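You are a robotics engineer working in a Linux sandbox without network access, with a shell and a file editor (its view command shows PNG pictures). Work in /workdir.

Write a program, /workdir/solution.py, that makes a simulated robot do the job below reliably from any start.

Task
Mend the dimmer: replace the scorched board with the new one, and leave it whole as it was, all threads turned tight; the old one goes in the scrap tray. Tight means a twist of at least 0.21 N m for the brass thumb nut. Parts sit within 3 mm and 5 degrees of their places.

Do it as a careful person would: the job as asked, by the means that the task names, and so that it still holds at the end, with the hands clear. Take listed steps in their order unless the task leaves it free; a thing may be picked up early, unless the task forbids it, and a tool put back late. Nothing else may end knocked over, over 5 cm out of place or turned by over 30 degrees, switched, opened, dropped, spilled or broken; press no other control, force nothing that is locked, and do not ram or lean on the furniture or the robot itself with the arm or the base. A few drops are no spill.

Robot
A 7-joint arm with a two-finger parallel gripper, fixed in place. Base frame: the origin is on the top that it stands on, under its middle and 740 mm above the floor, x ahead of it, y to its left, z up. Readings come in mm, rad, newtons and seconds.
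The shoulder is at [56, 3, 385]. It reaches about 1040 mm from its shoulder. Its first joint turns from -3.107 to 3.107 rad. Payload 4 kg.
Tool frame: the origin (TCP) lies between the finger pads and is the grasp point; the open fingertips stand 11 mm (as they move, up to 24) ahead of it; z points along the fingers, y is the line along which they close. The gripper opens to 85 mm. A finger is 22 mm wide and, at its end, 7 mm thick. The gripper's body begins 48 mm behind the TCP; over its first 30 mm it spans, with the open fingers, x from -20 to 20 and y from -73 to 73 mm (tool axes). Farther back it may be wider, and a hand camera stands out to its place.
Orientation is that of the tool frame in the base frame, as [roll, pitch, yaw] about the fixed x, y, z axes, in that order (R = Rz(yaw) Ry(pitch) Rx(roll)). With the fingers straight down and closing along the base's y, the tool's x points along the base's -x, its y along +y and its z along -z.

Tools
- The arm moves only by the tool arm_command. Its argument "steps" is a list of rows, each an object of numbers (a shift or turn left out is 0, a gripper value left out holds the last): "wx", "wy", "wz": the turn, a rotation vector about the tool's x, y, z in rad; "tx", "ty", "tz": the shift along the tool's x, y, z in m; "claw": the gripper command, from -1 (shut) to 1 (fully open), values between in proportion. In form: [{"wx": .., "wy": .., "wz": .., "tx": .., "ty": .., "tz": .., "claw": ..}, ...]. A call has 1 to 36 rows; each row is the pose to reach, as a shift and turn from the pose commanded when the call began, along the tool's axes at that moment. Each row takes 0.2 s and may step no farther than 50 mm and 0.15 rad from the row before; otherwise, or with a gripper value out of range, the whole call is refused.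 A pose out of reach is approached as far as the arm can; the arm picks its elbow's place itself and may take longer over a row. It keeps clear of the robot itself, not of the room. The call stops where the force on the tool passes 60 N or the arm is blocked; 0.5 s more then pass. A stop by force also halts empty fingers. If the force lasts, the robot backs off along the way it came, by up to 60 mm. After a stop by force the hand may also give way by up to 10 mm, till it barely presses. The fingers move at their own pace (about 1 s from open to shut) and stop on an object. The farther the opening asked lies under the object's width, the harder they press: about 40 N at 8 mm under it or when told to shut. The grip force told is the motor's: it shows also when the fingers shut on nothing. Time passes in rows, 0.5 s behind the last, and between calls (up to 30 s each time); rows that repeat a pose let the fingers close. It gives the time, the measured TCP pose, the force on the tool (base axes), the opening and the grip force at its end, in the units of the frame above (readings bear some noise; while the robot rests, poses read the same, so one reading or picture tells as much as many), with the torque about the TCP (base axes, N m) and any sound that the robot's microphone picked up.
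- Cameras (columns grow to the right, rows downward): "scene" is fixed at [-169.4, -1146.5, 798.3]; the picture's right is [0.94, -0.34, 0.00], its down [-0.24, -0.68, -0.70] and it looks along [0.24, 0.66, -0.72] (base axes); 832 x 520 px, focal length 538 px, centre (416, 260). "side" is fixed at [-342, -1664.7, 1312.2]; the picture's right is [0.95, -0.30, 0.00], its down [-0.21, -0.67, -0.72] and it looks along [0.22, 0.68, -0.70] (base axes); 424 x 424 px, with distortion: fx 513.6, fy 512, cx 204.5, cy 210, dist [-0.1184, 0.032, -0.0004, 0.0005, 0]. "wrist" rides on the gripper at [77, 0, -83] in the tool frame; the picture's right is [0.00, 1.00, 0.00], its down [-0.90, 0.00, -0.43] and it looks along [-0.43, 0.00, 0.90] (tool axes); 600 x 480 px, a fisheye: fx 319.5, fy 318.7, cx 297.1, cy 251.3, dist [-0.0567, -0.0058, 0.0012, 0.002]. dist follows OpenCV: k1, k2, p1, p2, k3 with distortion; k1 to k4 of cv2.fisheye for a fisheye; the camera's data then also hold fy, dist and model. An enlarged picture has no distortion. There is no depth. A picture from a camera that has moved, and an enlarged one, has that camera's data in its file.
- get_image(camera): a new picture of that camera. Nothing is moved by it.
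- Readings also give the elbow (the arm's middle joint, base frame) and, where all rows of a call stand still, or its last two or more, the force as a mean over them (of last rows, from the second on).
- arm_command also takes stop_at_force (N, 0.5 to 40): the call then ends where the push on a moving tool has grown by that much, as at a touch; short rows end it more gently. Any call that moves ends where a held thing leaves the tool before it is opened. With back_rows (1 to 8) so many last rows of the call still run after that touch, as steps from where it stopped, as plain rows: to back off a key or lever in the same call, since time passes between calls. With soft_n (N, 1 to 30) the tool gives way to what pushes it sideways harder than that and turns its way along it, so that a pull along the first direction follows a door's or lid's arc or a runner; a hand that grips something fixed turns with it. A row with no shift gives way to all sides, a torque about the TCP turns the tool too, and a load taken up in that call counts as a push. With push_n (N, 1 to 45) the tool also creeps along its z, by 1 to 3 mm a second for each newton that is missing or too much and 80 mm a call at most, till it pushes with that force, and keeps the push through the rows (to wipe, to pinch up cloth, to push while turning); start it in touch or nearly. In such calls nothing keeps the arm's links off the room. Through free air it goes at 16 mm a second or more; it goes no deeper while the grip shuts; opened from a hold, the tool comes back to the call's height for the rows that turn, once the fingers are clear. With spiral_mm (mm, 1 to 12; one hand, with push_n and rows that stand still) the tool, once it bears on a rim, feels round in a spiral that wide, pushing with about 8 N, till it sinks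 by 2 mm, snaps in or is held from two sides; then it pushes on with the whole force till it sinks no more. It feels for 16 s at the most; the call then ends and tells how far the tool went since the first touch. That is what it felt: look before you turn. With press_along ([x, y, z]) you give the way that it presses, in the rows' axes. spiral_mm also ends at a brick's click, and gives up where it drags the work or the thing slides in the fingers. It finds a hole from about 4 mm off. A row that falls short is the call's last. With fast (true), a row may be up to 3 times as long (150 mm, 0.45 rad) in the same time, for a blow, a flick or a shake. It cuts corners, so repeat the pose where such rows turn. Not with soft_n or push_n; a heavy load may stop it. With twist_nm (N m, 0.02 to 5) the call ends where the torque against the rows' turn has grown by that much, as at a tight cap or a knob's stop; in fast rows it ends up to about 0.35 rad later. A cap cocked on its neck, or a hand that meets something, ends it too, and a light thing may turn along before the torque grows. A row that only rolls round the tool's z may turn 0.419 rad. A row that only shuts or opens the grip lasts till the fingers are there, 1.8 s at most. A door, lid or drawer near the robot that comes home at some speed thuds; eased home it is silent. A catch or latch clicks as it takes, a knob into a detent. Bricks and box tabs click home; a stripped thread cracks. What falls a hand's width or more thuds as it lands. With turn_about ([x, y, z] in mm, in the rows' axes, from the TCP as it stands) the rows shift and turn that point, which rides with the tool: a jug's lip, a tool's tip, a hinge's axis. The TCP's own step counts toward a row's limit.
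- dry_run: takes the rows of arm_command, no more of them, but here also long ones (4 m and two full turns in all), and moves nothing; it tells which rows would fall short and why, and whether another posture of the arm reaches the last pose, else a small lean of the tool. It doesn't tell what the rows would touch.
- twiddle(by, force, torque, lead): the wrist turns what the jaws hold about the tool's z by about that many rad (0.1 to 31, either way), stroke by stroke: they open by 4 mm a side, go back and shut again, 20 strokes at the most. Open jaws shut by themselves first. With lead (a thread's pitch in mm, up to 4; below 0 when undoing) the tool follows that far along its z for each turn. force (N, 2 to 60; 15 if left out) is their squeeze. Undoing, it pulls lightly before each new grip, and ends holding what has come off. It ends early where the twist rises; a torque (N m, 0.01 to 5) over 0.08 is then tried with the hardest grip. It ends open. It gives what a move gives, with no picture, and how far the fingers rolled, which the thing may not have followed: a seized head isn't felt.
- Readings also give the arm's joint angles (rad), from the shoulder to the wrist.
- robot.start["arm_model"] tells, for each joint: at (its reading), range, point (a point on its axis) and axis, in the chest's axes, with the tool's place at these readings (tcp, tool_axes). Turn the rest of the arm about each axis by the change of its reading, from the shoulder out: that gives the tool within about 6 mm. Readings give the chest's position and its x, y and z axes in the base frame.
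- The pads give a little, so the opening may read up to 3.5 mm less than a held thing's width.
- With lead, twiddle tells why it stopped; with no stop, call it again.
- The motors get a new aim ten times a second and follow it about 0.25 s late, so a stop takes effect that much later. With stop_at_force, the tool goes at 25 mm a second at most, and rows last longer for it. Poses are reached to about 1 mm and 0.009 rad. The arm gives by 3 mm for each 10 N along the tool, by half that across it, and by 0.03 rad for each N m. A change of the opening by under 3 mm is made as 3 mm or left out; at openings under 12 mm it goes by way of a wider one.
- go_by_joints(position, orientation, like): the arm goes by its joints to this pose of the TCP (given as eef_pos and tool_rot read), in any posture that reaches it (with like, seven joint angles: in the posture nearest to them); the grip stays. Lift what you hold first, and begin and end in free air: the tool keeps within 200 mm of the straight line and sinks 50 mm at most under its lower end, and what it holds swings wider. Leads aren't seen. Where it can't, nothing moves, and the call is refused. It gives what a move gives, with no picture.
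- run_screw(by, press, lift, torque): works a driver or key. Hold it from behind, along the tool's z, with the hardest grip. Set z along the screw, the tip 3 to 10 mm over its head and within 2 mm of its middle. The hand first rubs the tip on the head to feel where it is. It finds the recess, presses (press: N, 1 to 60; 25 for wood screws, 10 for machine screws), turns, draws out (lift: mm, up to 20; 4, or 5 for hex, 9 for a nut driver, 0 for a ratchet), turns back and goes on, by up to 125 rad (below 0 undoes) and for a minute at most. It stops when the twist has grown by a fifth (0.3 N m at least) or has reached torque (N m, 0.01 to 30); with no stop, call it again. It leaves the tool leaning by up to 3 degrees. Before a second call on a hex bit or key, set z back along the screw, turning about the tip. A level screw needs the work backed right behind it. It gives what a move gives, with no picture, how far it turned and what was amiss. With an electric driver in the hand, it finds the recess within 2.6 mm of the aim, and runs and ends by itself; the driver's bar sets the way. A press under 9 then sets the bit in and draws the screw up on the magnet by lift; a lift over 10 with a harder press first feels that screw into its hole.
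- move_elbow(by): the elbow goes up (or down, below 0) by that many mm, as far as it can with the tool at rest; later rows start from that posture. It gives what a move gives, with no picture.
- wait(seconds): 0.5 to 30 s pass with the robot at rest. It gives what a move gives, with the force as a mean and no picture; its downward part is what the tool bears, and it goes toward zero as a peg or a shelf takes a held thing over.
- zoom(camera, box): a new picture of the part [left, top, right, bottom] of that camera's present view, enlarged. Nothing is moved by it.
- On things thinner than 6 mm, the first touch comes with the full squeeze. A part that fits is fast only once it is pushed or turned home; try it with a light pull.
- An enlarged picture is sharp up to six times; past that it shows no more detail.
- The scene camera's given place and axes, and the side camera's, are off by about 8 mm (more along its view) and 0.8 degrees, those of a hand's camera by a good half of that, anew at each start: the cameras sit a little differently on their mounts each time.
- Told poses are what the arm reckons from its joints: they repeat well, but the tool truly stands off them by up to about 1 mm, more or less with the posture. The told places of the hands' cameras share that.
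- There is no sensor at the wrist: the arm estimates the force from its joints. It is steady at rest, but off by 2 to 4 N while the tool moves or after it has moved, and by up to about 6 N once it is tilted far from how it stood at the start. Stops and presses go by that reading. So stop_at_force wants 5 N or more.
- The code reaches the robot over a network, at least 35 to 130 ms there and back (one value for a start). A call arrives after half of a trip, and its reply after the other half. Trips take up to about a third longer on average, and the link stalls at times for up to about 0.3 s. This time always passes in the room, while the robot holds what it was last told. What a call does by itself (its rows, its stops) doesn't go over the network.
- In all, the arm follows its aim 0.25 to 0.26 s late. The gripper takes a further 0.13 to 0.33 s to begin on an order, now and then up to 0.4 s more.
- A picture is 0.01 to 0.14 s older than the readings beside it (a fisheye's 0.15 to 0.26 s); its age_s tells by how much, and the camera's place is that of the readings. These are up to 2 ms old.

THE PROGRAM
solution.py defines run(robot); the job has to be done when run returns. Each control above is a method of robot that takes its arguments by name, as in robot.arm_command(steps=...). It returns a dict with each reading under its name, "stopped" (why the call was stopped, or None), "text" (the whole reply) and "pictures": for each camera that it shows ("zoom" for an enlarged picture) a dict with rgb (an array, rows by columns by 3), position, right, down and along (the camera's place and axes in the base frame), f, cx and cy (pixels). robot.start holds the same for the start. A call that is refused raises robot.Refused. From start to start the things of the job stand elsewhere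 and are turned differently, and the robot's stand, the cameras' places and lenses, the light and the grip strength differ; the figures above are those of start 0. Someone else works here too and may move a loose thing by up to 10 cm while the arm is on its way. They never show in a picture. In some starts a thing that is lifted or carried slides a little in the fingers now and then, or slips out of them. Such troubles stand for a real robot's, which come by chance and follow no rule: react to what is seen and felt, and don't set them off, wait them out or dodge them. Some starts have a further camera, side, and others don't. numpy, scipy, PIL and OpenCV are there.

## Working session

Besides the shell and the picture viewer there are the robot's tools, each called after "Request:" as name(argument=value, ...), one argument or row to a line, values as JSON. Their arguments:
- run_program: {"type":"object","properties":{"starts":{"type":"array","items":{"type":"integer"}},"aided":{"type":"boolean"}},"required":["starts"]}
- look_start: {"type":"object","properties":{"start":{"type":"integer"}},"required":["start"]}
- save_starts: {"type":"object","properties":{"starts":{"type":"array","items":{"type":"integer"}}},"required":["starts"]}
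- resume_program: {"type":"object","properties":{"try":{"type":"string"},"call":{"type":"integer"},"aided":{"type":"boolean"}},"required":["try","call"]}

Start 0 reads:
time: 0.0
eef_pos: [-236.3, -388.1, 361.9]
tool_rot: [3.142, 0.0, -3.141]
force: [0.0, 0.0, 0.0]
torque: [0.0, 0.0, 0.0]
finger_gap: 85.2
grip_force: 0.0
joint angles: [-2.183, 0.459, 0.065, 1.403, -0.03, 1.279, -0.892]
elbow: [-52.0, -150.1, 762.0]
chest position: [-0.1, 0.0, 384.7]
chest axes: [[1.0, 0.0, 0.0], [0.0, 1.0, 0.0], [0.0, 0.0, 1.0]]
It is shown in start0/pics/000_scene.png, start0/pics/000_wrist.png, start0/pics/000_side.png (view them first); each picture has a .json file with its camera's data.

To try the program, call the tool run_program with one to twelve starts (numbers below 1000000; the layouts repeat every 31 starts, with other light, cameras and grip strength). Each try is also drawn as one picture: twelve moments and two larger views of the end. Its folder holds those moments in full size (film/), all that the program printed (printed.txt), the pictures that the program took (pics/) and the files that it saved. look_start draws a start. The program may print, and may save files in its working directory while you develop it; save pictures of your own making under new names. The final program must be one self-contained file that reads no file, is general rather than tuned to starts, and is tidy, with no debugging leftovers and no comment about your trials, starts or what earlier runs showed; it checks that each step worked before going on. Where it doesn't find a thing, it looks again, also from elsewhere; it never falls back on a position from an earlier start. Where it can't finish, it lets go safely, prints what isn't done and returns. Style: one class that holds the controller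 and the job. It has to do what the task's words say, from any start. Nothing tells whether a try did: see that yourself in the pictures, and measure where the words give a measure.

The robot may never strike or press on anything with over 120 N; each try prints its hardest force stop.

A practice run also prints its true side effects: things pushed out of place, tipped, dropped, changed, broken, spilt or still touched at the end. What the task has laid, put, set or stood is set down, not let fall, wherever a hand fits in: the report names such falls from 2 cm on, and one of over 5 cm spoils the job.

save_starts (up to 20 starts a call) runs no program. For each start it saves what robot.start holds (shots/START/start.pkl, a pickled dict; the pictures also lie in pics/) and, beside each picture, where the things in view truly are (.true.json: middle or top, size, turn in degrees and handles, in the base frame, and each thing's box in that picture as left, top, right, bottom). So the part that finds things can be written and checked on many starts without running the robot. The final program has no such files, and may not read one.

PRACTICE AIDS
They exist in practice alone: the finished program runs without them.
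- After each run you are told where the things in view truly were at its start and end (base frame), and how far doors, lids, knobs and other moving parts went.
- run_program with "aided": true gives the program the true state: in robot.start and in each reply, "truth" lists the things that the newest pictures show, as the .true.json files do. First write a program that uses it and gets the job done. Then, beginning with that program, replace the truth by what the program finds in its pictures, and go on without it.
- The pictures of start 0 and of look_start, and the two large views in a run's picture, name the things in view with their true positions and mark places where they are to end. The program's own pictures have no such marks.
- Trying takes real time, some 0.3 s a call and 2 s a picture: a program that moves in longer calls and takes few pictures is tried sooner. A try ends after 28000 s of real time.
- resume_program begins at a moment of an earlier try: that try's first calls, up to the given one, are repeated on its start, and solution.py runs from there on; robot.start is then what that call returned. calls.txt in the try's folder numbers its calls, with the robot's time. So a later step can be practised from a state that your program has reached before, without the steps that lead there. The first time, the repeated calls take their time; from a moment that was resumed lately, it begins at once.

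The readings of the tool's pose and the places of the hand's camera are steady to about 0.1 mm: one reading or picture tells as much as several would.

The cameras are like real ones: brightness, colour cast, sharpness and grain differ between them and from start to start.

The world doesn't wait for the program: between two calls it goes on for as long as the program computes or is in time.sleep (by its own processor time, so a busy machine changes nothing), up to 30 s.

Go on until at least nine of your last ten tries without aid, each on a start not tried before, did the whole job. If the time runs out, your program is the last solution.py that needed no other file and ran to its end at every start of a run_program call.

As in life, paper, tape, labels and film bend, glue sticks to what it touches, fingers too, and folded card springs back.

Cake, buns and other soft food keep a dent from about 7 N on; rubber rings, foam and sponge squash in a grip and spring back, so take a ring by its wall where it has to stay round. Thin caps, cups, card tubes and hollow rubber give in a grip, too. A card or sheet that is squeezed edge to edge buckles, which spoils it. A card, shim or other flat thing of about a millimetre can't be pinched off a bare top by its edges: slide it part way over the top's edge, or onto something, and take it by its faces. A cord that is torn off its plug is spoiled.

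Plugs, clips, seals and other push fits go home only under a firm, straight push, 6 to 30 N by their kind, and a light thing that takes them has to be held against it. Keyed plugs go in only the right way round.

```bash
cd /workdir; ls -laR . | head -50; cat start0/pics/*.json; nproc; free -g; python3 -c "import cv2, scipy, numpy; print(cv2.__version__, scipy.__version__, numpy.__version__)"
```

```text
.:
total 16
drwxr-xr-x  4 agent agent 4096 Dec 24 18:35 .
drwxr-xr-x 22 root  root  4096 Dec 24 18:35 ..
drwxr-xr-x  2 agent agent 4096 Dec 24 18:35 pics
drwxr-xr-x  3 agent agent 4096 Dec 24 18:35 start0

./pics:
total 8
drwxr-xr-x 2 agent agent 4096 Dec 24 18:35 .
drwxr-xr-x 4 agent agent 4096 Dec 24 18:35 ..

./start0:
total 12
drwxr-xr-x 3 agent agent 4096 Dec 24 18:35 .
drwxr-xr-x 4 agent agent 4096 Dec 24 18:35 ..
drwxr-xr-x 2 agent agent 4096 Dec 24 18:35 pics

./start0/pics:
total 1052
drwxr-xr-x 2 agent agent   4096 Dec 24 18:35 .
drwxr-xr-x 3 agent agent   4096 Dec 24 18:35 ..
-rw-r--r-- 1 agent agent    197 Jan  1  1970 000_scene.json
-rw-r--r-- 1 agent agent 520295 Jan  1  1970 000_scene.png
-rw-r--r-- 1 agent agent    274 Jan  1  1970 000_side.json
-rw-r--r-- 1 agent agent 223516 Jan  1  1970 000_side.png
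-rw-r--r-- 1 agent agent    270 Jan  1  1970 000_wrist.json
-rw-r--r-- 1 agent agent 306711 Jan  1  1970 000_wrist.png
{"position": [-169.4, -1146.5, 798.3], "right": [0.9407, -0.3392, 0.0], "down": [-0.2434, -0.6751, -0.6964], "along": [0.2362, 0.6551, -0.7177], "f": 538.3, "cx": 416.0, "cy": 260.0, "age_s": 0.02}{"position": [-342.0, -1664.7, 1312.2], "right": [0.9525, -0.3047, 0.0], "down": [-0.213, -0.6658, -0.7151], "along": [0.2179, 0.6811, -0.699], "f": 513.6, "cx": 204.5, "cy": 210.0, "fy": 512.0, "dist": [-0.1184, 0.032, -0.0004, 0.0005, 0], "model": "radial", "age_s": 0.04}{"position": [-312.4, -387.9, 444.4], "right": [0.0014, 1.0, -0.0011], "down": [0.9024, -0.0007, 0.431], "along": [0.431, -0.0017, -0.9024], "f": 319.5, "cx": 297.1, "cy": 251.3, "fy": 318.7, "dist": [-0.0567, -0.0058, 0.0012, 0.002], "model": "fisheye", "age_s": 0.175}2
               total        used        free      shared  buff/cache   available
Mem:               3           0           3           0           0           3
Swap:              0           0           0
4.12.0 1.16.1 2.3.5
```

View /workdir/start0/pics/000_scene.png

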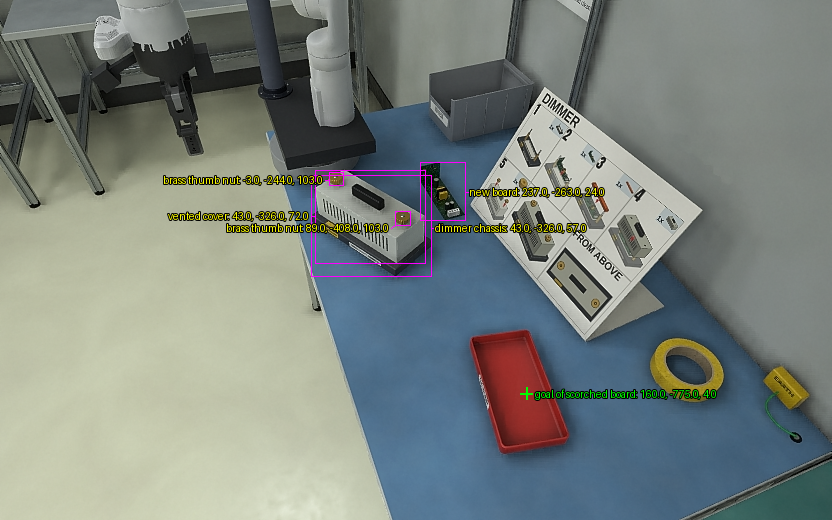

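View /workdir/start0/pics/000_wrist.png

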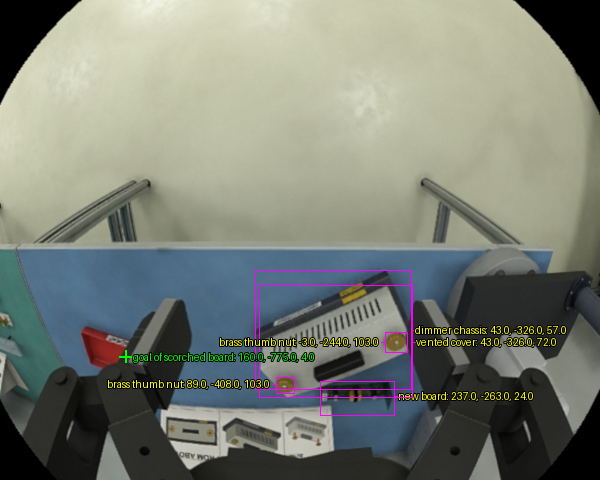

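View /workdir/start0/pics/000_side.png

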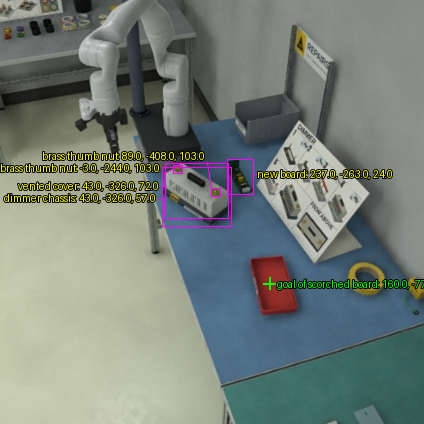

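Request:
save_starts(
  starts=[0,1,2,3,4,5,6,7,8,9,10,11,12,13,14,15,16,17,18,19],
)

```text
shots/0: start.pkl, pics/000_scene.true.json, pics/000_wrist.true.json, pics/000_side.true.json
shots/1: start.pkl, pics/000_scene.true.json, pics/000_wrist.true.json, pics/000_side.true.json
shots/2: start.pkl, pics/000_scene.true.json, pics/000_wrist.true.json, pics/000_side.true.json
shots/3: start.pkl, pics/000_scene.true.json, pics/000_wrist.true.json, pics/000_side.true.json
shots/4: start.pkl, pics/000_scene.true.json, pics/000_wrist.true.json, pics/000_side.true.json
shots/5: start.pkl, pics/000_scene.true.json, pics/000_wrist.true.json, pics/000_side.true.json
shots/6: start.pkl, pics/000_scene.true.json, pics/000_wrist.true.json, pics/000_side.true.json
shots/7: start.pkl, pics/000_scene.true.json, pics/000_wrist.true.json, pics/000_side.true.json
shots/8: start.pkl, pics/000_scene.true.json, pics/000_wrist.true.json, pics/000_side.true.json
shots/9: start.pkl, pics/000_scene.true.json, pics/000_wrist.true.json, pics/000_side.true.json
shots/10: start.pkl, pics/000_scene.true.json, pics/000_wrist.true.json, pics/000_side.true.json
shots/11: start.pkl, pics/000_scene.true.json, pics/000_wrist.true.json, pics/000_side.true.json
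shots/12: start.pkl, pics/000_scene.true.json, pics/000_wrist.true.json, pics/000_side.true.json
shots/13: start.pkl, pics/000_scene.true.json, pics/000_wrist.true.json, pics/000_side.true.json
shots/14: start.pkl, pics/000_scene.true.json, pics/000_wrist.true.json, pics/000_side.true.json
shots/15: start.pkl, pics/000_scene.true.json, pics/000_wrist.true.json, pics/000_side.true.json
shots/16: start.pkl, pics/000_scene.true.json, pics/000_wrist.true.json, pics/000_side.true.json
shots/17: start.pkl, pics/000_scene.true.json, pics/000_wrist.true.json, pics/000_side.true.json
shots/18: start.pkl, pics/000_scene.true.json, pics/000_wrist.true.json, pics/000_side.true.json
shots/19: start.pkl, pics/000_scene.true.json, pics/000_wrist.true.json, pics/000_side.true.json
```

```bash
cd /workdir; ls shots shots/0 shots/0/pics; cat shots/0/pics/*.true.json; python3 -c "
import pickle
d=pickle.load(open('shots/0/start.pkl','rb'))
for k,v in d.items():
    if k!='pictures': print(k,v)
"
```

```text
shots:
0
1
10
11
12
13
14
15
16
17
18
19
2
3
4
5
6
7
8
9

shots/0:
pics
start.pkl

shots/0/pics:
000_scene.json
000_scene.png
000_scene.true.json
000_side.json
000_side.png
000_side.true.json
000_wrist.json
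000_wrist.png
000_wrist.true.json
{"time_s": 0.0, "things": [{"name": "dimmer chassis", "centre": [43.0, -326.0, 57.0], "size": [250.0, 116.0, 113.0], "yaw": -61.0, "tilt": 0, "foot_top_z": [0.0, 113.0], "box": [311, 175, 431, 276]}, {"name": "new board", "centre": [237.0, -263.0, 24.0], "size": [150.0, 50.0, 49.0], "yaw": -89.0, "tilt": 0, "foot_top_z": [0.0, 49.0], "box": [420, 162, 465, 220]}, {"name": "vented cover", "centre": [43.0, -326.0, 72.0], "size": [230.0, 86.0, 95.0], "yaw": -61.0, "tilt": 0, "foot_top_z": [24.0, 119.0], "box": [315, 170, 425, 263]}, {"name": "brass thumb nut", "centre": [-3.0, -244.0, 103.0], "size": [30.0, 30.0, 16.0], "yaw": -61.0, "tilt": 0, "foot_top_z": [95.0, 111.0], "box": [329, 172, 343, 185]}, {"name": "brass thumb nut", "centre": [89.0, -408.0, 103.0], "size": [30.0, 30.0, 16.0], "yaw": -61.0, "tilt": 0, "foot_top_z": [95.0, 111.0], "box": [395, 211, 410, 225]}, {"name": "scrap", "top": [160.0, -775.0, 4.0], "size": [204.0, 104.0], "yaw": -101.0}]}{"time_s": 0.0, "things": [{"name": "dimmer chassis", "centre": [43.0, -326.0, 57.0], "size": [250.0, 116.0, 113.0], "yaw": -61.0, "tilt": 0, "foot_top_z": [0.0, 113.0], "box": [162, 167, 231, 226]}, {"name": "new board", "centre": [237.0, -263.0, 24.0], "size": [150.0, 50.0, 49.0], "yaw": -89.0, "tilt": 0, "foot_top_z": [0.0, 49.0], "box": [227, 159, 253, 194]}, {"name": "vented cover", "centre": [43.0, -326.0, 72.0], "size": [230.0, 86.0, 95.0], "yaw": -61.0, "tilt": 0, "foot_top_z": [24.0, 119.0], "box": [165, 163, 228, 218]}, {"name": "brass thumb nut", "centre": [-3.0, -244.0, 103.0], "size": [30.0, 30.0, 16.0], "yaw": -61.0, "tilt": 0, "foot_top_z": [95.0, 111.0], "box": [173, 165, 182, 173]}, {"name": "brass thumb nut", "centre": [89.0, -408.0, 103.0], "size": [30.0, 30.0, 16.0],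 "yaw": -61.0, "tilt": 0, "foot_top_z": [95.0, 111.0], "box": [211, 188, 220, 196]}, {"name": "scrap", "top": [160.0, -775.0, 4.0], "size": [204.0, 104.0], "yaw": -101.0}]}{"time_s": 0.0, "things": [{"name": "dimmer chassis", "centre": [43.0, -326.0, 57.0], "size": [250.0, 116.0, 113.0], "yaw": -61.0, "tilt": 0, "foot_top_z": [0.0, 113.0], "box": [255, 270, 411, 389]}, {"name": "new board", "centre": [237.0, -263.0, 24.0], "size": [150.0, 50.0, 49.0], "yaw": -89.0, "tilt": 0, "foot_top_z": [0.0, 49.0], "box": [320, 381, 394, 415]}, {"name": "vented cover", "centre": [43.0, -326.0, 72.0], "size": [230.0, 86.0, 95.0], "yaw": -61.0, "tilt": 0, "foot_top_z": [24.0, 119.0], "box": [259, 285, 412, 397]}, {"name": "brass thumb nut", "centre": [-3.0, -244.0, 103.0], "size": [30.0, 30.0, 16.0], "yaw": -61.0, "tilt": 0, "foot_top_z": [95.0, 111.0], "box": [385, 332, 407, 352]}, {"name": "brass thumb nut", "centre": [89.0, -408.0, 103.0], "size": [30.0, 30.0, 16.0], "yaw": -61.0, "tilt": 0, "foot_top_z": [95.0, 111.0], "box": [276, 377, 294, 393]}, {"name": "scrap", "top": [160.0, -775.0, 4.0], "size": [204.0, 104.0], "yaw": -101.0}]}stopped None
text time: 0.0
eef_pos: [-236.3, -388.1, 361.9]
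tool_rot: [3.142, 0.0, -3.141]
force: [0.0, 0.0, 0.0]
torque: [0.0, 0.0, 0.0]
finger_gap: 85.2
grip_force: 0.0
joint angles: [-2.183, 0.459, 0.065, 1.403, -0.03, 1.279, -0.892]
elbow: [-52.0, -150.1, 762.0]
chest position: [-0.1, 0.0, 384.7]
chest axes: [[1.0, 0.0, 0.0], [0.0, 1.0, 0.0], [0.0, 0.0, 1.0]]
time 0.0
eef_pos [-236.3, -388.1, 361.9]
tool_rot [3.142, 0.0, -3.141]
force [0.0, 0.0, 0.0]
torque [0.0, 0.0, 0.0]
finger_gap 85.2
grip_force 0.0
joint angles [-2.183, 0.459, 0.065, 1.403, -0.03, 1.279, -0.892]
elbow [-52.0, -150.1, 762.0]
chest position [-0.1, 0.0, 384.7]
chest axes [[1.0, 0.0, 0.0], [0.0, 1.0, 0.0], [0.0, 0.0, 1.0]]
arm_model {'at': [-2.18411, 0.4592, 0.06458, 1.40307, -0.02967, 1.28002, -0.89117], 'range': [[-3.05433, 3.05433], [-2.19911, 2.19911], [-3.05433, 3.05433], [0.03491, 2.53073], [-3.05433, 3.05433], [-2.04204, 2.04204], [-3.05433, 3.05433]], 'point': [[60.0, 0.0, -128.3], [55.6, 3.1, 0.0], [-3.3, -69.5, 188.6], [-52.0, -149.7, 377.0], [-172.5, -309.0, 317.1], [-236.2, -388.0, 286.8], [-236.1, -388.1, 119.3]], 'axis': [[0.0, 0.0, 1.0], [0.8177, -0.5756, 0.0], [0.2551, 0.3625, -0.8964], [0.7827, -0.6217, -0.0286], [0.6023, 0.7451, 0.2865], [0.7777, -0.6286, -0.0003], [0.0004, 0.0, 1.0]], 'slides': [False, False, False, False, False, False, False], 'tcp': [-236.2, -388.1, -22.7], 'tool_axes': [[-1.0, 0.0001, 0.0004], [0.0001, 1.0, 0.0], [-0.0004, 0.0, -1.0]]}
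```

Request:
save_starts(
  starts=[20,21,22,23,24,25,26,27,28,29,30,31,32,33,34,35,36,37,38,39],
)

```text
shots/20: start.pkl, pics/000_scene.true.json, pics/000_wrist.true.json, pics/000_side.true.json
shots/21: start.pkl, pics/000_scene.true.json, pics/000_wrist.true.json, pics/000_side.true.json
shots/22: start.pkl, pics/000_scene.true.json, pics/000_wrist.true.json, pics/000_side.true.json
shots/23: start.pkl, pics/000_scene.true.json, pics/000_wrist.true.json, pics/000_side.true.json
shots/24: start.pkl, pics/000_scene.true.json, pics/000_wrist.true.json, pics/000_side.true.json
shots/25: start.pkl, pics/000_scene.true.json, pics/000_wrist.true.json, pics/000_side.true.json
shots/26: start.pkl, pics/000_scene.true.json, pics/000_wrist.true.json, pics/000_side.true.json
shots/27: start.pkl, pics/000_scene.true.json, pics/000_wrist.true.json, pics/000_side.true.json
shots/28: start.pkl, pics/000_scene.true.json, pics/000_wrist.true.json, pics/000_side.true.json
shots/29: start.pkl, pics/000_scene.true.json, pics/000_wrist.true.json, pics/000_side.true.json
shots/30: start.pkl, pics/000_scene.true.json, pics/000_wrist.true.json, pics/000_side.true.json
shots/31: start.pkl, pics/000_scene.true.json, pics/000_wrist.true.json, pics/000_side.true.json
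shots/32: start.pkl, pics/000_scene.true.json, pics/000_wrist.true.json, pics/000_side.true.json
shots/33: start.pkl, pics/000_scene.true.json, pics/000_wrist.true.json, pics/000_side.true.json
shots/34: start.pkl, pics/000_scene.true.json, pics/000_wrist.true.json, pics/000_side.true.json
shots/35: start.pkl, pics/000_scene.true.json, pics/000_wrist.true.json, pics/000_side.true.json
shots/36: start.pkl, pics/000_scene.true.json, pics/000_wrist.true.json, pics/000_side.true.json
shots/37: start.pkl, pics/000_scene.true.json, pics/000_wrist.true.json, pics/000_side.true.json
shots/38: start.pkl, pics/000_scene.true.json, pics/000_wrist.true.json, pics/000_side.true.json
shots/39: start.pkl, pics/000_scene.true.json, pics/000_wrist.true.json, pics/000_side.true.json
```

```bash
cd /workdir; mkdir -p v; python3 -c "
import pickle,json,numpy as np,cv2
ims=[]
for s in range(40):
    d=pickle.load(open(f'shots/{s}/start.pkl','rb'))
    t=json.load(open(f'shots/{s}/pics/000_scene.true.json'))['things']
    print(s,d['eef_pos'],d['tool_rot'],list(d['pictures']),np.round(d['pictures']['scene']['position']),d['pictures']['scene']['rgb'].shape, d['chest position'])
    print('    ',[(x['name'][:7],x.get('centre',x.get('top')),x['size'],x['yaw']) for x in t if x['name']!='x'])
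    ims.append(cv2.resize(d['pictures']['scene']['rgb'][:,:,::-1],(624,390)))
for k in range(0,36,9):
    cv2.imwrite(f'v/m{k}.png',np.vstack([np.hstack(ims[k+3*r:k+3*r+3]) for r in range(3)]))
"
```

```text
0 [-236.3, -388.1, 361.9] [3.142, 0.0, -3.141] ['scene', 'wrist', 'side'] [ -169. -1146.   798.] (520, 832, 3) [-0.1, 0.0, 384.7]
     [('dimmer ', [43.0, -326.0, 57.0], [250.0, 116.0, 113.0], -61.0), ('new boa', [237.0, -263.0, 24.0], [150.0, 50.0, 49.0], -89.0), ('vented ', [43.0, -326.0, 72.0], [230.0, 86.0, 95.0], -61.0), ('brass t', [-3.0, -244.0, 103.0], [30.0, 30.0, 16.0], -61.0), ('brass t', [89.0, -408.0, 103.0], [30.0, 30.0, 16.0], -61.0), ('scrap', [160.0, -775.0, 4.0], [204.0, 104.0], -101.0)]
1 [37.5, -435.2, 312.4] [3.141, 0.0, 3.142] ['scene', 'wrist', 'side'] [ 917. -344.  763.] (520, 832, 3) [0.1, -0.1, 384.7]
     [('dimmer ', [406.0, -481.0, 57.0], [250.0, 116.0, 113.0], 146.0), ('new boa', [168.0, -467.0, 24.0], [150.0, 50.0, 49.0], -14.0), ('vented ', [406.0, -481.0, 72.0], [230.0, 86.0, 95.0], 146.0), ('brass t', [484.0, -533.0, 103.0], [30.0, 30.0, 16.0], 146.0), ('brass t', [328.0, -429.0, 103.0], [30.0, 30.0, 16.0], 146.0), ('scrap', [14.0, -279.0, 4.0], [204.0, 104.0], 153.0), ('leaflet', [-63.0, -611.0, 133.0], [420.0, 193.0, 265.0], 134.0), ('scrap t', [14.0, -279.0, 13.0], [210.0, 110.0, 25.0], 153.0), ('masking', [-284.0, -361.0, 13.0], [112.0, 112.0, 25.0], 135.0)]
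2 [522.0, 151.4, 321.6] [-3.142, 0.002, -3.141] ['scene', 'wrist', 'side'] [ 478. 1028.  681.] (520, 832, 3) [-0.2, 0.2, 384.9]
     [('dimmer ', [449.0, 469.0, 57.0], [250.0, 116.0, 113.0], -147.0), ('new boa', [551.0, 330.0, 24.0], [150.0, 50.0, 49.0], -128.0), ('vented ', [448.0, 469.0, 72.0], [230.0, 86.0, 95.0], -147.0), ('brass t', [527.0, 521.0, 103.0], [30.0, 30.0, 16.0], -147.0), ('brass t', [370.0, 418.0, 103.0], [30.0, 30.0, 16.0], -147.0), ('scrap', [323.0, 147.0, 4.0], [204.0, 104.0], 25.0), ('leaflet', [503.0, 29.0, 133.0], [420.0, 193.0, 265.0], -132.0), ('scrap t', [323.0, 147.0, 13.0], [210.0, 110.0, 25.0], 25.0)]
3 [493.3, -254.1, 348.6] [-3.141, 0.0, 3.142] ['scene', 'wrist', 'side'] [1078. -356.  644.] (520, 832, 3) [-0.1, -0.0, 384.8]
     [('dimmer ', [383.0, -17.0, 57.0], [250.0, 116.0, 113.0], -9.0), ('new boa', [204.0, 160.0, 24.0], [150.0, 50.0, 49.0], 14.0), ('vented ', [383.0, -17.0, 72.0], [230.0, 86.0, 95.0], -9.0), ('brass t', [290.0, -3.0, 103.0], [30.0, 30.0, 16.0], -9.0), ('brass t', [476.0, -31.0, 103.0], [30.0, 30.0, 16.0], -9.0), ('scrap', [666.0, -35.0, 4.0], [204.0, 104.0], 4.0), ('scrap t', [666.0, -35.0, 13.0], [210.0, 110.0, 25.0], 4.0)]
4 [395.2, -256.3, 327.7] [-3.142, 0.0, -3.141] ['scene', 'wrist', 'side'] [1082. -330.  737.] (520, 832, 3) [-0.0, -0.1, 384.8]
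     [('dimmer ', [398.0, 60.0, 57.0], [250.0, 116.0, 113.0], -29.0), ('new boa', [182.0, 117.0, 24.0], [150.0, 50.0, 49.0], -93.0), ('vented ', [398.0, 60.0, 72.0], [230.0, 86.0, 95.0], -29.0), ('brass t', [316.0, 106.0, 103.0], [30.0, 30.0, 16.0], -29.0), ('brass t', [480.0, 14.0, 103.0], [30.0, 30.0, 16.0], -29.0), ('scrap', [735.0, 123.0, 4.0], [204.0, 104.0], -6.0)]
5 [453.8, -286.6, 373.3] [-3.141, 0.0, -3.14] ['scene', 'wrist', 'side'] [ -94. -385.  607.] (520, 832, 3) [-0.1, 0.0, 384.9]
     [('dimmer ', [449.0, 78.0, 57.0], [250.0, 116.0, 113.0], -54.0), ('new boa', [264.0, 70.0, 24.0], [150.0, 50.0, 49.0], -79.0), ('vented ', [449.0, 78.0, 72.0], [230.0, 86.0, 95.0], -54.0), ('brass t', [394.0, 154.0, 103.0], [30.0, 30.0, 16.0], -54.0), ('brass t', [504.0, 2.0, 103.0], [30.0, 30.0, 16.0], -54.0), ('scrap', [706.0, 120.0, 4.0], [204.0, 104.0], 8.0)]
6 [519.6, -158.4, 301.2] [-3.141, 0.0, -3.142] ['scene', 'wrist', 'side'] [1150. -178.  702.] (520, 832, 3) [0.1, 0.0, 384.9]
     [('dimmer ', [464.0, 76.0, 57.0], [250.0, 116.0, 113.0], -45.0), ('new boa', [211.0, 64.0, 24.0], [150.0, 50.0, 49.0], 86.0), ('vented ', [464.0, 76.0, 72.0], [230.0, 86.0, 95.0], -45.0), ('brass t', [396.0, 141.0, 103.0], [30.0, 30.0, 16.0], -45.0), ('brass t', [531.0, 10.0, 103.0], [30.0, 30.0, 16.0], -45.0), ('scrap', [767.0, 110.0, 4.0], [204.0, 104.0], -25.0)]
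7 [34.0, -458.5, 361.0] [-3.141, 0.0, -3.141] ['scene', 'wrist', 'side'] [  361. -1102.   659.] (520, 832, 3) [-0.0, -0.1, 384.9]
     [('dimmer ', [133.0, -655.0, 57.0], [250.0, 116.0, 113.0], 75.0), ('new boa', [-41.0, -676.0, 24.0], [150.0, 50.0, 49.0], 125.0), ('vented ', [133.0, -655.0, 72.0], [230.0, 86.0, 95.0], 75.0), ('brass t', [108.0, -746.0, 103.0], [30.0, 30.0, 16.0], 75.0), ('brass t', [157.0, -564.0, 103.0], [30.0, 30.0, 16.0], 75.0), ('scrap', [92.0, -249.0, 4.0], [204.0, 104.0], -85.0), ('leaflet', [-244.0, -450.0, 133.0], [420.0, 193.0, 265.0], 96.0), ('scrap t', [92.0, -249.0, 13.0], [210.0, 110.0, 25.0], -85.0)]
8 [93.7, 449.9, 363.4] [-3.141, 0.0, -3.14] ['scene', 'wrist', 'side'] [ 611. 1325.  872.] (520, 832, 3) [0.0, -0.0, 384.9]
     [('dimmer ', [324.0, 517.0, 57.0], [250.0, 116.0, 113.0], -153.0), ('new boa', [405.0, 361.0, 24.0], [150.0, 50.0, 49.0], -162.0), ('vented ', [324.0, 517.0, 72.0], [230.0, 86.0, 95.0], -153.0), ('brass t', [408.0, 559.0, 103.0], [30.0, 30.0, 16.0], -153.0), ('brass t', [240.0, 474.0, 103.0], [30.0, 30.0, 16.0], -153.0), ('scrap', [142.0, 296.0, 4.0], [204.0, 104.0], 120.0), ('scrap t', [142.0, 296.0, 13.0], [210.0, 110.0, 25.0], 120.0)]
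9 [522.2, 149.4, 296.1] [-3.142, 0.0, -3.142] ['scene', 'wrist', 'side'] [  16. -417.  709.] (520, 832, 3) [0.0, -0.1, 384.7]
     [('dimmer ', [495.0, 111.0, 57.0], [250.0, 116.0, 113.0], -30.0), ('new boa', [261.0, 239.0, 24.0], [150.0, 50.0, 49.0], 22.0), ('vented ', [495.0, 111.0, 72.0], [230.0, 86.0, 95.0], -30.0), ('brass t', [413.0, 158.0, 103.0], [30.0, 30.0, 16.0], -30.0), ('brass t', [576.0, 64.0, 103.0], [30.0, 30.0, 16.0], -30.0), ('scrap', [807.0, 135.0, 4.0], [204.0, 104.0], -27.0), ('leaflet', [592.0, 379.0, 133.0], [420.0, 193.0, 265.0], -4.0), ('scrap t', [807.0, 135.0, 13.0], [210.0, 110.0, 25.0], -27.0)]
10 [360.9, 305.0, 319.6] [3.14, 0.0, -3.142] ['scene', 'wrist', 'side'] [942. 668. 776.] (520, 832, 3) [0.1, -0.1, 384.9]
     [('dimmer ', [363.0, 360.0, 57.0], [250.0, 116.0, 113.0], 55.0), ('new boa', [122.0, 266.0, 24.0], [150.0, 50.0, 49.0], 88.0), ('vented ', [363.0, 360.0, 72.0], [230.0, 86.0, 95.0], 55.0), ('brass t', [309.0, 283.0, 103.0], [30.0, 30.0, 16.0], 55.0), ('brass t', [417.0, 436.0, 103.0], [30.0, 30.0, 16.0], 55.0), ('scrap', [534.0, 608.0, 4.0], [204.0, 104.0], 41.0)]
11 [396.5, 308.8, 371.6] [3.141, 0.0, 3.14] ['scene', 'wrist', 'side'] [ 301. 1142.  667.] (520, 832, 3) [-0.1, -0.2, 384.9]
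     [('dimmer ', [339.0, 529.0, 57.0], [250.0, 116.0, 113.0], -120.0), ('new boa', [545.0, 527.0, 24.0], [150.0, 50.0, 49.0], -146.0), ('vented ', [339.0, 529.0, 72.0], [230.0, 86.0, 95.0], -120.0), ('brass t', [386.0, 610.0, 103.0], [30.0, 30.0, 16.0], -120.0), ('brass t', [292.0, 447.0, 103.0], [30.0, 30.0, 16.0], -120.0), ('scrap', [175.0, 306.0, 4.0], [204.0, 104.0], 158.0), ('leaflet', [505.0, 203.0, 133.0], [420.0, 193.0, 265.0], -124.0), ('scrap t', [175.0, 306.0, 13.0], [210.0, 110.0, 25.0], 158.0)]
12 [197.1, 447.7, 361.1] [3.142, 0.0, 3.141] ['scene', 'wrist', 'side'] [1070. -239.  712.] (520, 832, 3) [0.1, 0.1, 384.9]
     [('dimmer ', [396.0, 178.0, 57.0], [250.0, 116.0, 113.0], -24.0), ('new boa', [181.0, 122.0, 24.0], [150.0, 50.0, 49.0], 107.0), ('vented ', [396.0, 178.0, 72.0], [230.0, 86.0, 95.0], -24.0), ('brass t', [311.0, 217.0, 103.0], [30.0, 30.0, 16.0], -24.0), ('brass t', [482.0, 139.0, 103.0], [30.0, 30.0, 16.0], -24.0), ('scrap', [722.0, 122.0, 4.0], [204.0, 104.0], 10.0), ('leaflet', [374.0, 412.0, 133.0], [420.0, 193.0, 265.0], -1.0), ('parts b', [-65.0, 456.0, 63.0], [150.0, 235.0, 125.0], 3.0)]
13 [308.1, 369.6, 316.2] [3.142, 0.0, 3.14] ['scene', 'wrist', 'side'] [ 983. -448.  664.] (520, 832, 3) [0.1, 0.1, 384.8]
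     [('dimmer ', [482.0, 189.0, 57.0], [250.0, 116.0, 113.0], -4.0), ('new boa', [188.0, 246.0, 24.0], [150.0, 50.0, 49.0], -9.0), ('vented ', [482.0, 189.0, 72.0], [230.0, 86.0, 95.0], -4.0), ('brass t', [388.0, 195.0, 103.0], [30.0, 30.0, 16.0], -4.0), ('brass t', [576.0, 183.0, 103.0], [30.0, 30.0, 16.0], -4.0), ('scrap', [779.0, 129.0, 4.0], [204.0, 104.0], -30.0), ('leaflet', [535.0, 432.0, 133.0], [420.0, 193.0, 265.0], -14.0), ('parts b', [35.0, 456.0, 63.0], [150.0, 235.0, 125.0], 3.0)]
14 [471.1, -270.6, 329.6] [3.14, 0.002, -3.141] ['scene', 'wrist', 'side'] [1364. -196. 1090.] (520, 832, 3) [-0.1, -0.1, 384.8]
     [('dimmer ', [519.0, 9.0, 57.0], [250.0, 116.0, 113.0], 69.0), ('new boa', [192.0, 133.0, 24.0], [150.0, 50.0, 49.0], 24.0), ('vented ', [519.0, 9.0, 72.0], [230.0, 86.0, 95.0], 69.0), ('brass t', [485.0, -78.0, 103.0], [30.0, 30.0, 16.0], 69.0), ('brass t', [552.0, 97.0, 103.0], [30.0, 30.0, 16.0], 69.0), ('scrap', [773.0, 60.0, 4.0], [204.0, 104.0], -37.0)]
15 [422.1, 113.5, 281.2] [3.141, 0.0, 3.142] ['scene', 'wrist', 'side'] [1140.  -82.  799.] (520, 832, 3) [-0.2, -0.2, 384.8]
     [('dimmer ', [528.0, 210.0, 57.0], [250.0, 116.0, 113.0], -8.0), ('new boa', [516.0, -1.0, 24.0], [150.0, 50.0, 49.0], -26.0), ('vented ', [528.0, 210.0, 72.0], [230.0, 86.0, 95.0], -8.0), ('brass t', [435.0, 222.0, 103.0], [30.0, 30.0, 16.0], -8.0), ('brass t', [621.0, 197.0, 103.0], [30.0, 30.0, 16.0], -8.0), ('scrap', [825.0, 220.0, 4.0], [204.0, 104.0], -18.0), ('leaflet', [546.0, 431.0, 133.0], [420.0, 193.0, 265.0], 2.0)]
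16 [539.6, -65.6, 340.6] [-3.142, 0.0, 3.142] ['scene', 'wrist', 'side'] [1036. -408.  723.] (520, 832, 3) [0.1, 0.1, 385.0]
     [('dimmer ', [520.0, 89.0, 57.0], [250.0, 116.0, 113.0], -23.0), ('new boa', [318.0, 55.0, 24.0], [150.0, 50.0, 49.0], 75.0), ('vented ', [520.0, 89.0, 72.0], [230.0, 86.0, 95.0], -23.0), ('brass t', [434.0, 126.0, 103.0], [30.0, 30.0, 16.0], -23.0), ('brass t', [607.0, 52.0, 103.0], [30.0, 30.0, 16.0], -23.0), ('scrap', [811.0, 89.0, 4.0], [204.0, 104.0], -24.0)]
17 [460.6, 305.1, 276.9] [-3.141, -0.002, 3.14] ['scene', 'wrist', 'side'] [1192. -441.  634.] (520, 832, 3) [-0.0, 0.1, 384.8]
     [('dimmer ', [430.0, -3.0, 57.0], [250.0, 116.0, 113.0], 0.0), ('new boa', [350.0, 125.0, 24.0], [150.0, 50.0, 49.0], 161.0), ('vented ', [430.0, -3.0, 72.0], [230.0, 86.0, 95.0], 0.0), ('brass t', [336.0, -4.0, 103.0], [30.0, 30.0, 16.0], 0.0), ('brass t', [524.0, -2.0, 103.0], [30.0, 30.0, 16.0], 0.0), ('scrap', [820.0, 86.0, 4.0], [204.0, 104.0], -35.0), ('leaflet', [452.0, 319.0, 133.0], [420.0, 193.0, 265.0], -8.0)]
18 [409.2, 373.7, 321.5] [3.141, 0.0, 3.141] ['scene', 'wrist', 'side'] [1009. -362.  634.] (520, 832, 3) [-0.1, -0.0, 384.7]
     [('dimmer ', [436.0, 77.0, 57.0], [250.0, 116.0, 113.0], -3.0), ('new boa', [207.0, 166.0, 24.0], [150.0, 50.0, 49.0], 131.0), ('vented ', [436.0, 77.0, 72.0], [230.0, 86.0, 95.0], -3.0), ('brass t', [342.0, 82.0, 103.0], [30.0, 30.0, 16.0], -3.0), ('brass t', [530.0, 72.0, 103.0], [30.0, 30.0, 16.0], -3.0), ('scrap', [703.0, 174.0, 4.0], [204.0, 104.0], -14.0), ('leaflet', [463.0, 406.0, 133.0], [420.0, 193.0, 265.0], -11.0)]
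19 [363.7, 401.9, 307.7] [3.141, 0.0, -3.142] ['scene', 'wrist', 'side'] [  54. -424.  619.] (520, 832, 3) [-0.0, 0.1, 384.9]
     [('dimmer ', [511.0, 95.0, 57.0], [250.0, 116.0, 113.0], -17.0), ('new boa', [252.0, 146.0, 24.0], [150.0, 50.0, 49.0], -63.0), ('vented ', [510.0, 95.0, 72.0], [230.0, 86.0, 95.0], -17.0), ('brass t', [421.0, 123.0, 103.0], [30.0, 30.0, 16.0], -17.0), ('brass t', [600.0, 67.0, 103.0], [30.0, 30.0, 16.0], -17.0), ('scrap', [817.0, 106.0, 4.0], [204.0, 104.0], -6.0), ('leaflet', [545.0, 336.0, 133.0], [420.0, 193.0, 265.0], 3.0), ('parts b', [35.0, 406.0, 63.0], [150.0, 235.0, 125.0], 3.0)]
20 [378.2, 345.4, 371.8] [-3.142, 0.0, -3.141] ['scene', 'wrist', 'side'] [ -24. -356.  684.] (520, 832, 3) [-0.1, -0.1, 384.8]
     [('dimmer ', [440.0, 44.0, 57.0], [250.0, 116.0, 113.0], -34.0), ('new boa', [213.0, 80.0, 24.0], [150.0, 50.0, 49.0], -68.0), ('vented ', [440.0, 44.0, 72.0], [230.0, 86.0, 95.0], -34.0), ('brass t', [362.0, 97.0, 103.0], [30.0, 30.0, 16.0], -34.0), ('brass t', [517.0, -9.0, 103.0], [30.0, 30.0, 16.0], -34.0), ('scrap', [771.0, 134.0, 4.0], [204.0, 104.0], 17.0), ('leaflet', [454.0, 375.0, 133.0], [420.0, 193.0, 265.0], 2.0)]
21 [543.6, -5.7, 327.5] [3.142, 0.002, -3.141] ['scene', 'wrist', 'side'] [  96. -295.  783.] (520, 832, 3) [0.0, 0.0, 384.8]
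     [('dimmer ', [504.0, 70.0, 57.0], [250.0, 116.0, 113.0], -23.0), ('new boa', [273.0, 112.0, 24.0], [150.0, 50.0, 49.0], 82.0), ('vented ', [504.0, 70.0, 72.0], [230.0, 86.0, 95.0], -23.0), ('brass t', [418.0, 107.0, 103.0], [30.0, 30.0, 16.0], -23.0), ('brass t', [591.0, 33.0, 103.0], [30.0, 30.0, 16.0], -23.0), ('scrap', [779.0, 19.0, 4.0], [204.0, 104.0], 1.0), ('scrap t', [779.0, 19.0, 13.0], [210.0, 110.0, 25.0], 1.0)]
22 [467.3, 228.8, 307.7] [3.14, 0.002, -3.141] ['scene', 'wrist', 'side'] [ 844. -204.  888.] (520, 832, 3) [-0.1, -0.1, 384.9]
     [('dimmer ', [407.0, 109.0, 57.0], [250.0, 116.0, 113.0], -8.0), ('new boa', [139.0, 131.0, 24.0], [150.0, 50.0, 49.0], -89.0), ('vented ', [407.0, 109.0, 72.0], [230.0, 86.0, 95.0], -8.0), ('brass t', [314.0, 122.0, 103.0], [30.0, 30.0, 16.0], -8.0), ('brass t', [501.0, 96.0, 103.0], [30.0, 30.0, 16.0], -8.0), ('scrap', [707.0, 129.0, 4.0], [204.0, 104.0], -30.0), ('leaflet', [422.0, 445.0, 133.0], [420.0, 193.0, 265.0], 4.0), ('scrap t', [707.0, 129.0, 13.0], [210.0, 110.0, 25.0], -30.0)]
23 [413.0, 341.8, 303.5] [3.141, 0.0, -3.142] ['scene', 'wrist', 'side'] [1074. -280.  770.] (520, 832, 3) [-0.0, -0.0, 384.6]
     [('dimmer ', [411.0, 43.0, 57.0], [250.0, 116.0, 113.0], 18.0), ('new boa', [171.0, -72.0, 24.0], [150.0, 50.0, 49.0], -76.0), ('vented ', [411.0, 43.0, 72.0], [230.0, 86.0, 95.0], 18.0), ('brass t', [321.0, 14.0, 103.0], [30.0, 30.0, 16.0], 18.0), ('brass t', [500.0, 72.0, 103.0], [30.0, 30.0, 16.0], 18.0), ('scrap', [754.0, -32.0, 4.0], [204.0, 104.0], 9.0), ('leaflet', [469.0, 321.0, 133.0], [420.0, 193.0, 265.0], 5.0)]
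24 [263.9, 335.7, 290.7] [3.142, 0.0, 3.142] ['scene', 'wrist', 'side'] [ 984. -244.  791.] (520, 832, 3) [0.1, -0.1, 384.6]
     [('dimmer ', [486.0, 172.0, 57.0], [250.0, 116.0, 113.0], -15.0), ('new boa', [184.0, 152.0, 24.0], [150.0, 50.0, 49.0], 20.0), ('vented ', [486.0, 172.0, 72.0], [230.0, 86.0, 95.0], -15.0), ('brass t', [395.0, 196.0, 103.0], [30.0, 30.0, 16.0], -15.0), ('brass t', [576.0, 147.0, 103.0], [30.0, 30.0, 16.0], -15.0), ('scrap', [760.0, 221.0, 4.0], [204.0, 104.0], -18.0), ('parts b', [35.0, 456.0, 63.0], [150.0, 235.0, 125.0], 3.0), ('leaflet', [579.0, 448.0, 133.0], [420.0, 193.0, 265.0], -9.0)]
25 [-0.9, -517.4, 299.5] [3.14, 0.002, 3.14] ['scene', 'wrist', 'side'] [456.  33. 670.] (520, 832, 3) [-0.1, 0.1, 384.9]
     [('dimmer ', [32.0, -585.0, 57.0], [250.0, 116.0, 113.0], 70.0), ('new boa', [-148.0, -637.0, 24.0], [150.0, 50.0, 49.0], 91.0), ('vented ', [32.0, -585.0, 72.0], [230.0, 86.0, 95.0], 70.0), ('brass t', [1.0, -673.0, 103.0], [30.0, 30.0, 16.0], 70.0), ('brass t', [64.0, -496.0, 103.0], [30.0, 30.0, 16.0], 70.0), ('scrap', [1.0, -295.0, 4.0], [204.0, 104.0], -109.0), ('scrap t', [1.0, -295.0, 13.0], [210.0, 110.0, 25.0], -109.0), ('leaflet', [-316.0, -395.0, 133.0], [420.0, 193.0, 265.0], 83.0)]
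26 [511.3, -1.0, 345.9] [3.14, 0.002, 3.138] ['scene', 'wrist', 'side'] [1235. -263. 1107.] (520, 832, 3) [0.0, 0.1, 384.9]
     [('dimmer ', [459.0, 83.0, 57.0], [250.0, 116.0, 113.0], 47.0), ('new boa', [234.0, 157.0, 24.0], [150.0, 50.0, 49.0], 123.0), ('vented ', [459.0, 83.0, 72.0], [230.0, 86.0, 95.0], 47.0), ('brass t', [395.0, 15.0, 103.0], [30.0, 30.0, 16.0], 47.0), ('brass t', [523.0, 152.0, 103.0], [30.0, 30.0, 16.0], 47.0), ('scrap', [747.0, 119.0, 4.0], [204.0, 104.0], 3.0), ('scrap t', [747.0, 119.0, 13.0], [210.0, 110.0, 25.0], 3.0)]
27 [444.4, -312.4, 361.6] [-3.14, 0.0, 3.142] ['scene', 'wrist', 'side'] [1532. -125.  887.] (520, 832, 3) [-0.3, -0.2, 384.8]
     [('dimmer ', [643.0, 9.0, 57.0], [250.0, 116.0, 113.0], 17.0), ('new boa', [360.0, 32.0, 24.0], [150.0, 50.0, 49.0], 23.0), ('vented ', [643.0, 9.0, 72.0], [230.0, 86.0, 95.0], 17.0), ('brass t', [553.0, -19.0, 103.0], [30.0, 30.0, 16.0], 17.0), ('brass t', [732.0, 37.0, 103.0], [30.0, 30.0, 16.0], 17.0), ('scrap', [765.0, 180.0, 4.0], [204.0, 104.0], -2.0)]
28 [336.2, 307.4, 352.7] [3.141, 0.0, 3.142] ['scene', 'wrist', 'side'] [-336.  844.  860.] (520, 832, 3) [0.0, 0.1, 384.6]
     [('dimmer ', [33.0, 614.0, 57.0], [250.0, 116.0, 113.0], -82.0), ('new boa', [211.0, 539.0, 24.0], [150.0, 50.0, 49.0], -82.0), ('vented ', [33.0, 614.0, 72.0], [230.0, 86.0, 95.0], -82.0), ('brass t', [19.0, 707.0, 103.0], [30.0, 30.0, 16.0], -82.0), ('brass t', [46.0, 521.0, 103.0], [30.0, 30.0, 16.0], -82.0), ('scrap', [213.0, 282.0, 4.0], [204.0, 104.0], 109.0), ('leaflet', [459.0, 339.0, 133.0], [420.0, 193.0, 265.0], -88.0), ('scrap t', [213.0, 282.0, 13.0], [210.0, 110.0, 25.0], 109.0), ('masking', [456.0, 55.0, 13.0], [112.0, 112.0, 25.0], -90.0)]
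29 [247.9, -465.1, 322.6] [3.141, 0.0, 3.141] ['scene', 'wrist', 'side'] [1200. -682.  859.] (520, 832, 3) [0.0, -0.1, 384.8]
     [('dimmer ', [381.0, -481.0, 57.0], [250.0, 116.0, 113.0], 136.0), ('new boa', [292.0, -621.0, 24.0], [150.0, 50.0, 49.0], 168.0), ('vented ', [381.0, -481.0, 72.0], [230.0, 86.0, 95.0], 136.0), ('brass t', [448.0, -547.0, 103.0], [30.0, 30.0, 16.0], 136.0), ('brass t', [314.0, -415.0, 103.0], [30.0, 30.0, 16.0], 136.0), ('scrap', [93.0, -281.0, 4.0], [204.0, 104.0], -123.0), ('leaflet', [-54.0, -584.0, 133.0], [420.0, 193.0, 265.0], 133.0), ('scrap t', [93.0, -281.0, 13.0], [210.0, 110.0, 25.0], -123.0)]
30 [539.0, -214.2, 272.2] [3.141, 0.0, -3.141] ['scene', 'wrist', 'side'] [1162. -143.  669.] (520, 832, 3) [-0.1, 0.0, 384.8]
     [('dimmer ', [452.0, 8.0, 57.0], [250.0, 116.0, 113.0], 11.0), ('new boa', [243.0, 21.0, 24.0], [150.0, 50.0, 49.0], 66.0), ('vented ', [452.0, 8.0, 72.0], [230.0, 86.0, 95.0], 11.0), ('brass t', [360.0, -11.0, 103.0], [30.0, 30.0, 16.0], 11.0), ('brass t', [544.0, 26.0, 103.0], [30.0, 30.0, 16.0], 11.0), ('scrap', [720.0, 42.0, 4.0], [204.0, 104.0], -20.0), ('scrap t', [720.0, 42.0, 13.0], [210.0, 110.0, 25.0], -20.0)]
31 [76.6, -453.6, 340.6] [3.141, 0.0, 3.141] ['scene', 'wrist', 'side'] [-446.   16.  688.] (520, 832, 3) [0.0, -0.1, 384.9]
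     [('dimmer ', [43.0, -326.0, 57.0], [250.0, 116.0, 113.0], -61.0), ('new boa', [237.0, -263.0, 24.0], [150.0, 50.0, 49.0], -89.0), ('vented ', [43.0, -326.0, 72.0], [230.0, 86.0, 95.0], -61.0), ('brass t', [-3.0, -244.0, 103.0], [30.0, 30.0, 16.0], -61.0), ('brass t', [89.0, -408.0, 103.0], [30.0, 30.0, 16.0], -61.0), ('scrap', [160.0, -775.0, 4.0], [204.0, 104.0], -101.0), ('leaflet', [403.0, -512.0, 133.0], [420.0, 193.0, 265.0], -84.0)]
32 [532.1, -111.4, 343.6] [-3.141, 0.0, -3.141] ['scene', 'wrist', 'side'] [ 894. -393.  778.] (520, 832, 3) [-0.1, -0.1, 384.8]
     [('dimmer ', [406.0, -481.0, 57.0], [250.0, 116.0, 113.0], 146.0), ('new boa', [168.0, -467.0, 24.0], [150.0, 50.0, 49.0], -14.0), ('vented ', [406.0, -481.0, 72.0], [230.0, 86.0, 95.0], 146.0), ('brass t', [484.0, -533.0, 103.0], [30.0, 30.0, 16.0], 146.0), ('brass t', [328.0, -429.0, 103.0], [30.0, 30.0, 16.0], 146.0), ('scrap', [14.0, -279.0, 4.0], [204.0, 104.0], 153.0)]
33 [324.9, 386.5, 328.9] [-3.142, 0.0, 3.142] ['scene', 'wrist', 'side'] [408. 881. 859.] (520, 832, 3) [0.1, 0.0, 384.6]
     [('dimmer ', [448.0, 469.0, 57.0], [250.0, 116.0, 113.0], -147.0), ('new boa', [551.0, 330.0, 24.0], [150.0, 50.0, 49.0], -128.0), ('vented ', [448.0, 469.0, 72.0], [230.0, 86.0, 95.0], -147.0), ('brass t', [527.0, 521.0, 103.0], [30.0, 30.0, 16.0], -147.0), ('brass t', [370.0, 418.0, 103.0], [30.0, 30.0, 16.0], -147.0), ('scrap', [323.0, 147.0, 4.0], [204.0, 104.0], 25.0), ('scrap t', [323.0, 147.0, 13.0], [210.0, 110.0, 25.0], 25.0)]
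34 [515.2, 173.9, 283.4] [-3.14, 0.002, 3.136] ['scene', 'wrist', 'side'] [  40. -459.  785.] (520, 832, 3) [0.0, -0.0, 384.7]
     [('dimmer ', [383.0, -17.0, 57.0], [250.0, 116.0, 113.0], -9.0), ('new boa', [204.0, 160.0, 24.0], [150.0, 50.0, 49.0], 14.0), ('vented ', [383.0, -17.0, 72.0], [230.0, 86.0, 95.0], -9.0), ('brass t', [290.0, -3.0, 103.0], [30.0, 30.0, 16.0], -9.0), ('brass t', [476.0, -31.0, 103.0], [30.0, 30.0, 16.0], -9.0), ('scrap', [666.0, -35.0, 4.0], [204.0, 104.0], 4.0), ('leaflet', [437.0, 352.0, 133.0], [420.0, 193.0, 265.0], 8.0), ('scrap t', [666.0, -35.0, 13.0], [210.0, 110.0, 25.0], 4.0), ('masking', [795.0, 356.0, 13.0], [112.0, 112.0, 25.0], 0.0)]
35 [543.6, 11.3, 333.8] [3.14, 0.001, -3.142] ['scene', 'wrist', 'side'] [ 992. -444.  666.] (520, 832, 3) [0.1, 0.1, 384.8]
     [('dimmer ', [398.0, 60.0, 57.0], [250.0, 116.0, 113.0], -29.0), ('new boa', [182.0, 117.0, 24.0], [150.0, 50.0, 49.0], -93.0), ('vented ', [398.0, 60.0, 72.0], [230.0, 86.0, 95.0], -29.0), ('brass t', [316.0, 106.0, 103.0], [30.0, 30.0, 16.0], -29.0), ('brass t', [480.0, 14.0, 103.0], [30.0, 30.0, 16.0], -29.0), ('scrap', [735.0, 123.0, 4.0], [204.0, 104.0], -6.0), ('scrap t', [735.0, 123.0, 13.0], [210.0, 110.0, 25.0], -6.0)]
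36 [444.7, 312.2, 374.1] [-3.141, 0.0, -3.141] ['scene', 'wrist', 'side'] [1094. -258.  640.] (520, 832, 3) [0.0, 0.1, 384.7]
     [('dimmer ', [449.0, 78.0, 57.0], [250.0, 116.0, 113.0], -54.0), ('new boa', [264.0, 70.0, 24.0], [150.0, 50.0, 49.0], -79.0), ('vented ', [449.0, 78.0, 72.0], [230.0, 86.0, 95.0], -54.0), ('brass t', [394.0, 154.0, 103.0], [30.0, 30.0, 16.0], -54.0), ('brass t', [504.0, 2.0, 103.0], [30.0, 30.0, 16.0], -54.0), ('scrap', [706.0, 120.0, 4.0], [204.0, 104.0], 8.0), ('leaflet', [467.0, 442.0, 133.0], [420.0, 193.0, 265.0], -3.0)]
37 [539.8, -156.3, 323.9] [3.141, 0.0, 3.141] ['scene', 'wrist', 'side'] [1018.    5.  879.] (520, 832, 3) [-0.0, -0.1, 384.9]
     [('dimmer ', [464.0, 76.0, 57.0], [250.0, 116.0, 113.0], -45.0), ('new boa', [211.0, 64.0, 24.0], [150.0, 50.0, 49.0], 86.0), ('vented ', [464.0, 76.0, 72.0], [230.0, 86.0, 95.0], -45.0), ('brass t', [396.0, 141.0, 103.0], [30.0, 30.0, 16.0], -45.0), ('brass t', [531.0, 10.0, 103.0], [30.0, 30.0, 16.0], -45.0), ('scrap', [767.0, 110.0, 4.0], [204.0, 104.0], -25.0)]
38 [-108.0, -447.0, 310.0] [3.142, 0.0, -3.142] ['scene', 'wrist', 'side'] [ 578. -922.  700.] (520, 832, 3) [-0.3, 0.0, 384.7]
     [('dimmer ', [133.0, -655.0, 57.0], [250.0, 116.0, 113.0], 75.0), ('new boa', [-41.0, -676.0, 24.0], [150.0, 50.0, 49.0], 125.0), ('vented ', [133.0, -655.0, 72.0], [230.0, 86.0, 95.0], 75.0), ('brass t', [108.0, -746.0, 103.0], [30.0, 30.0, 16.0], 75.0), ('brass t', [157.0, -564.0, 103.0], [30.0, 30.0, 16.0], 75.0), ('scrap', [92.0, -249.0, 4.0], [204.0, 104.0], -85.0), ('leaflet', [-244.0, -450.0, 133.0], [420.0, 193.0, 265.0], 96.0), ('scrap t', [92.0, -249.0, 13.0], [210.0, 110.0, 25.0], -85.0)]
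39 [79.4, 496.3, 308.1] [-3.14, 0.0, -3.141] ['scene', 'wrist', 'side'] [ 408. 1100.  659.] (520, 832, 3) [-0.0, 0.1, 384.8]
     [('dimmer ', [324.0, 517.0, 57.0], [250.0, 116.0, 113.0], -153.0), ('new boa', [405.0, 361.0, 24.0], [150.0, 50.0, 49.0], -162.0), ('vented ', [324.0, 517.0, 72.0], [230.0, 86.0, 95.0], -153.0), ('brass t', [408.0, 559.0, 103.0], [30.0, 30.0, 16.0], -153.0), ('brass t', [240.0, 474.0, 103.0], [30.0, 30.0, 16.0], -153.0), ('scrap', [142.0, 296.0, 4.0], [204.0, 104.0], 120.0), ('scrap t', [142.0, 296.0, 13.0], [210.0, 110.0, 25.0], 120.0)]
```

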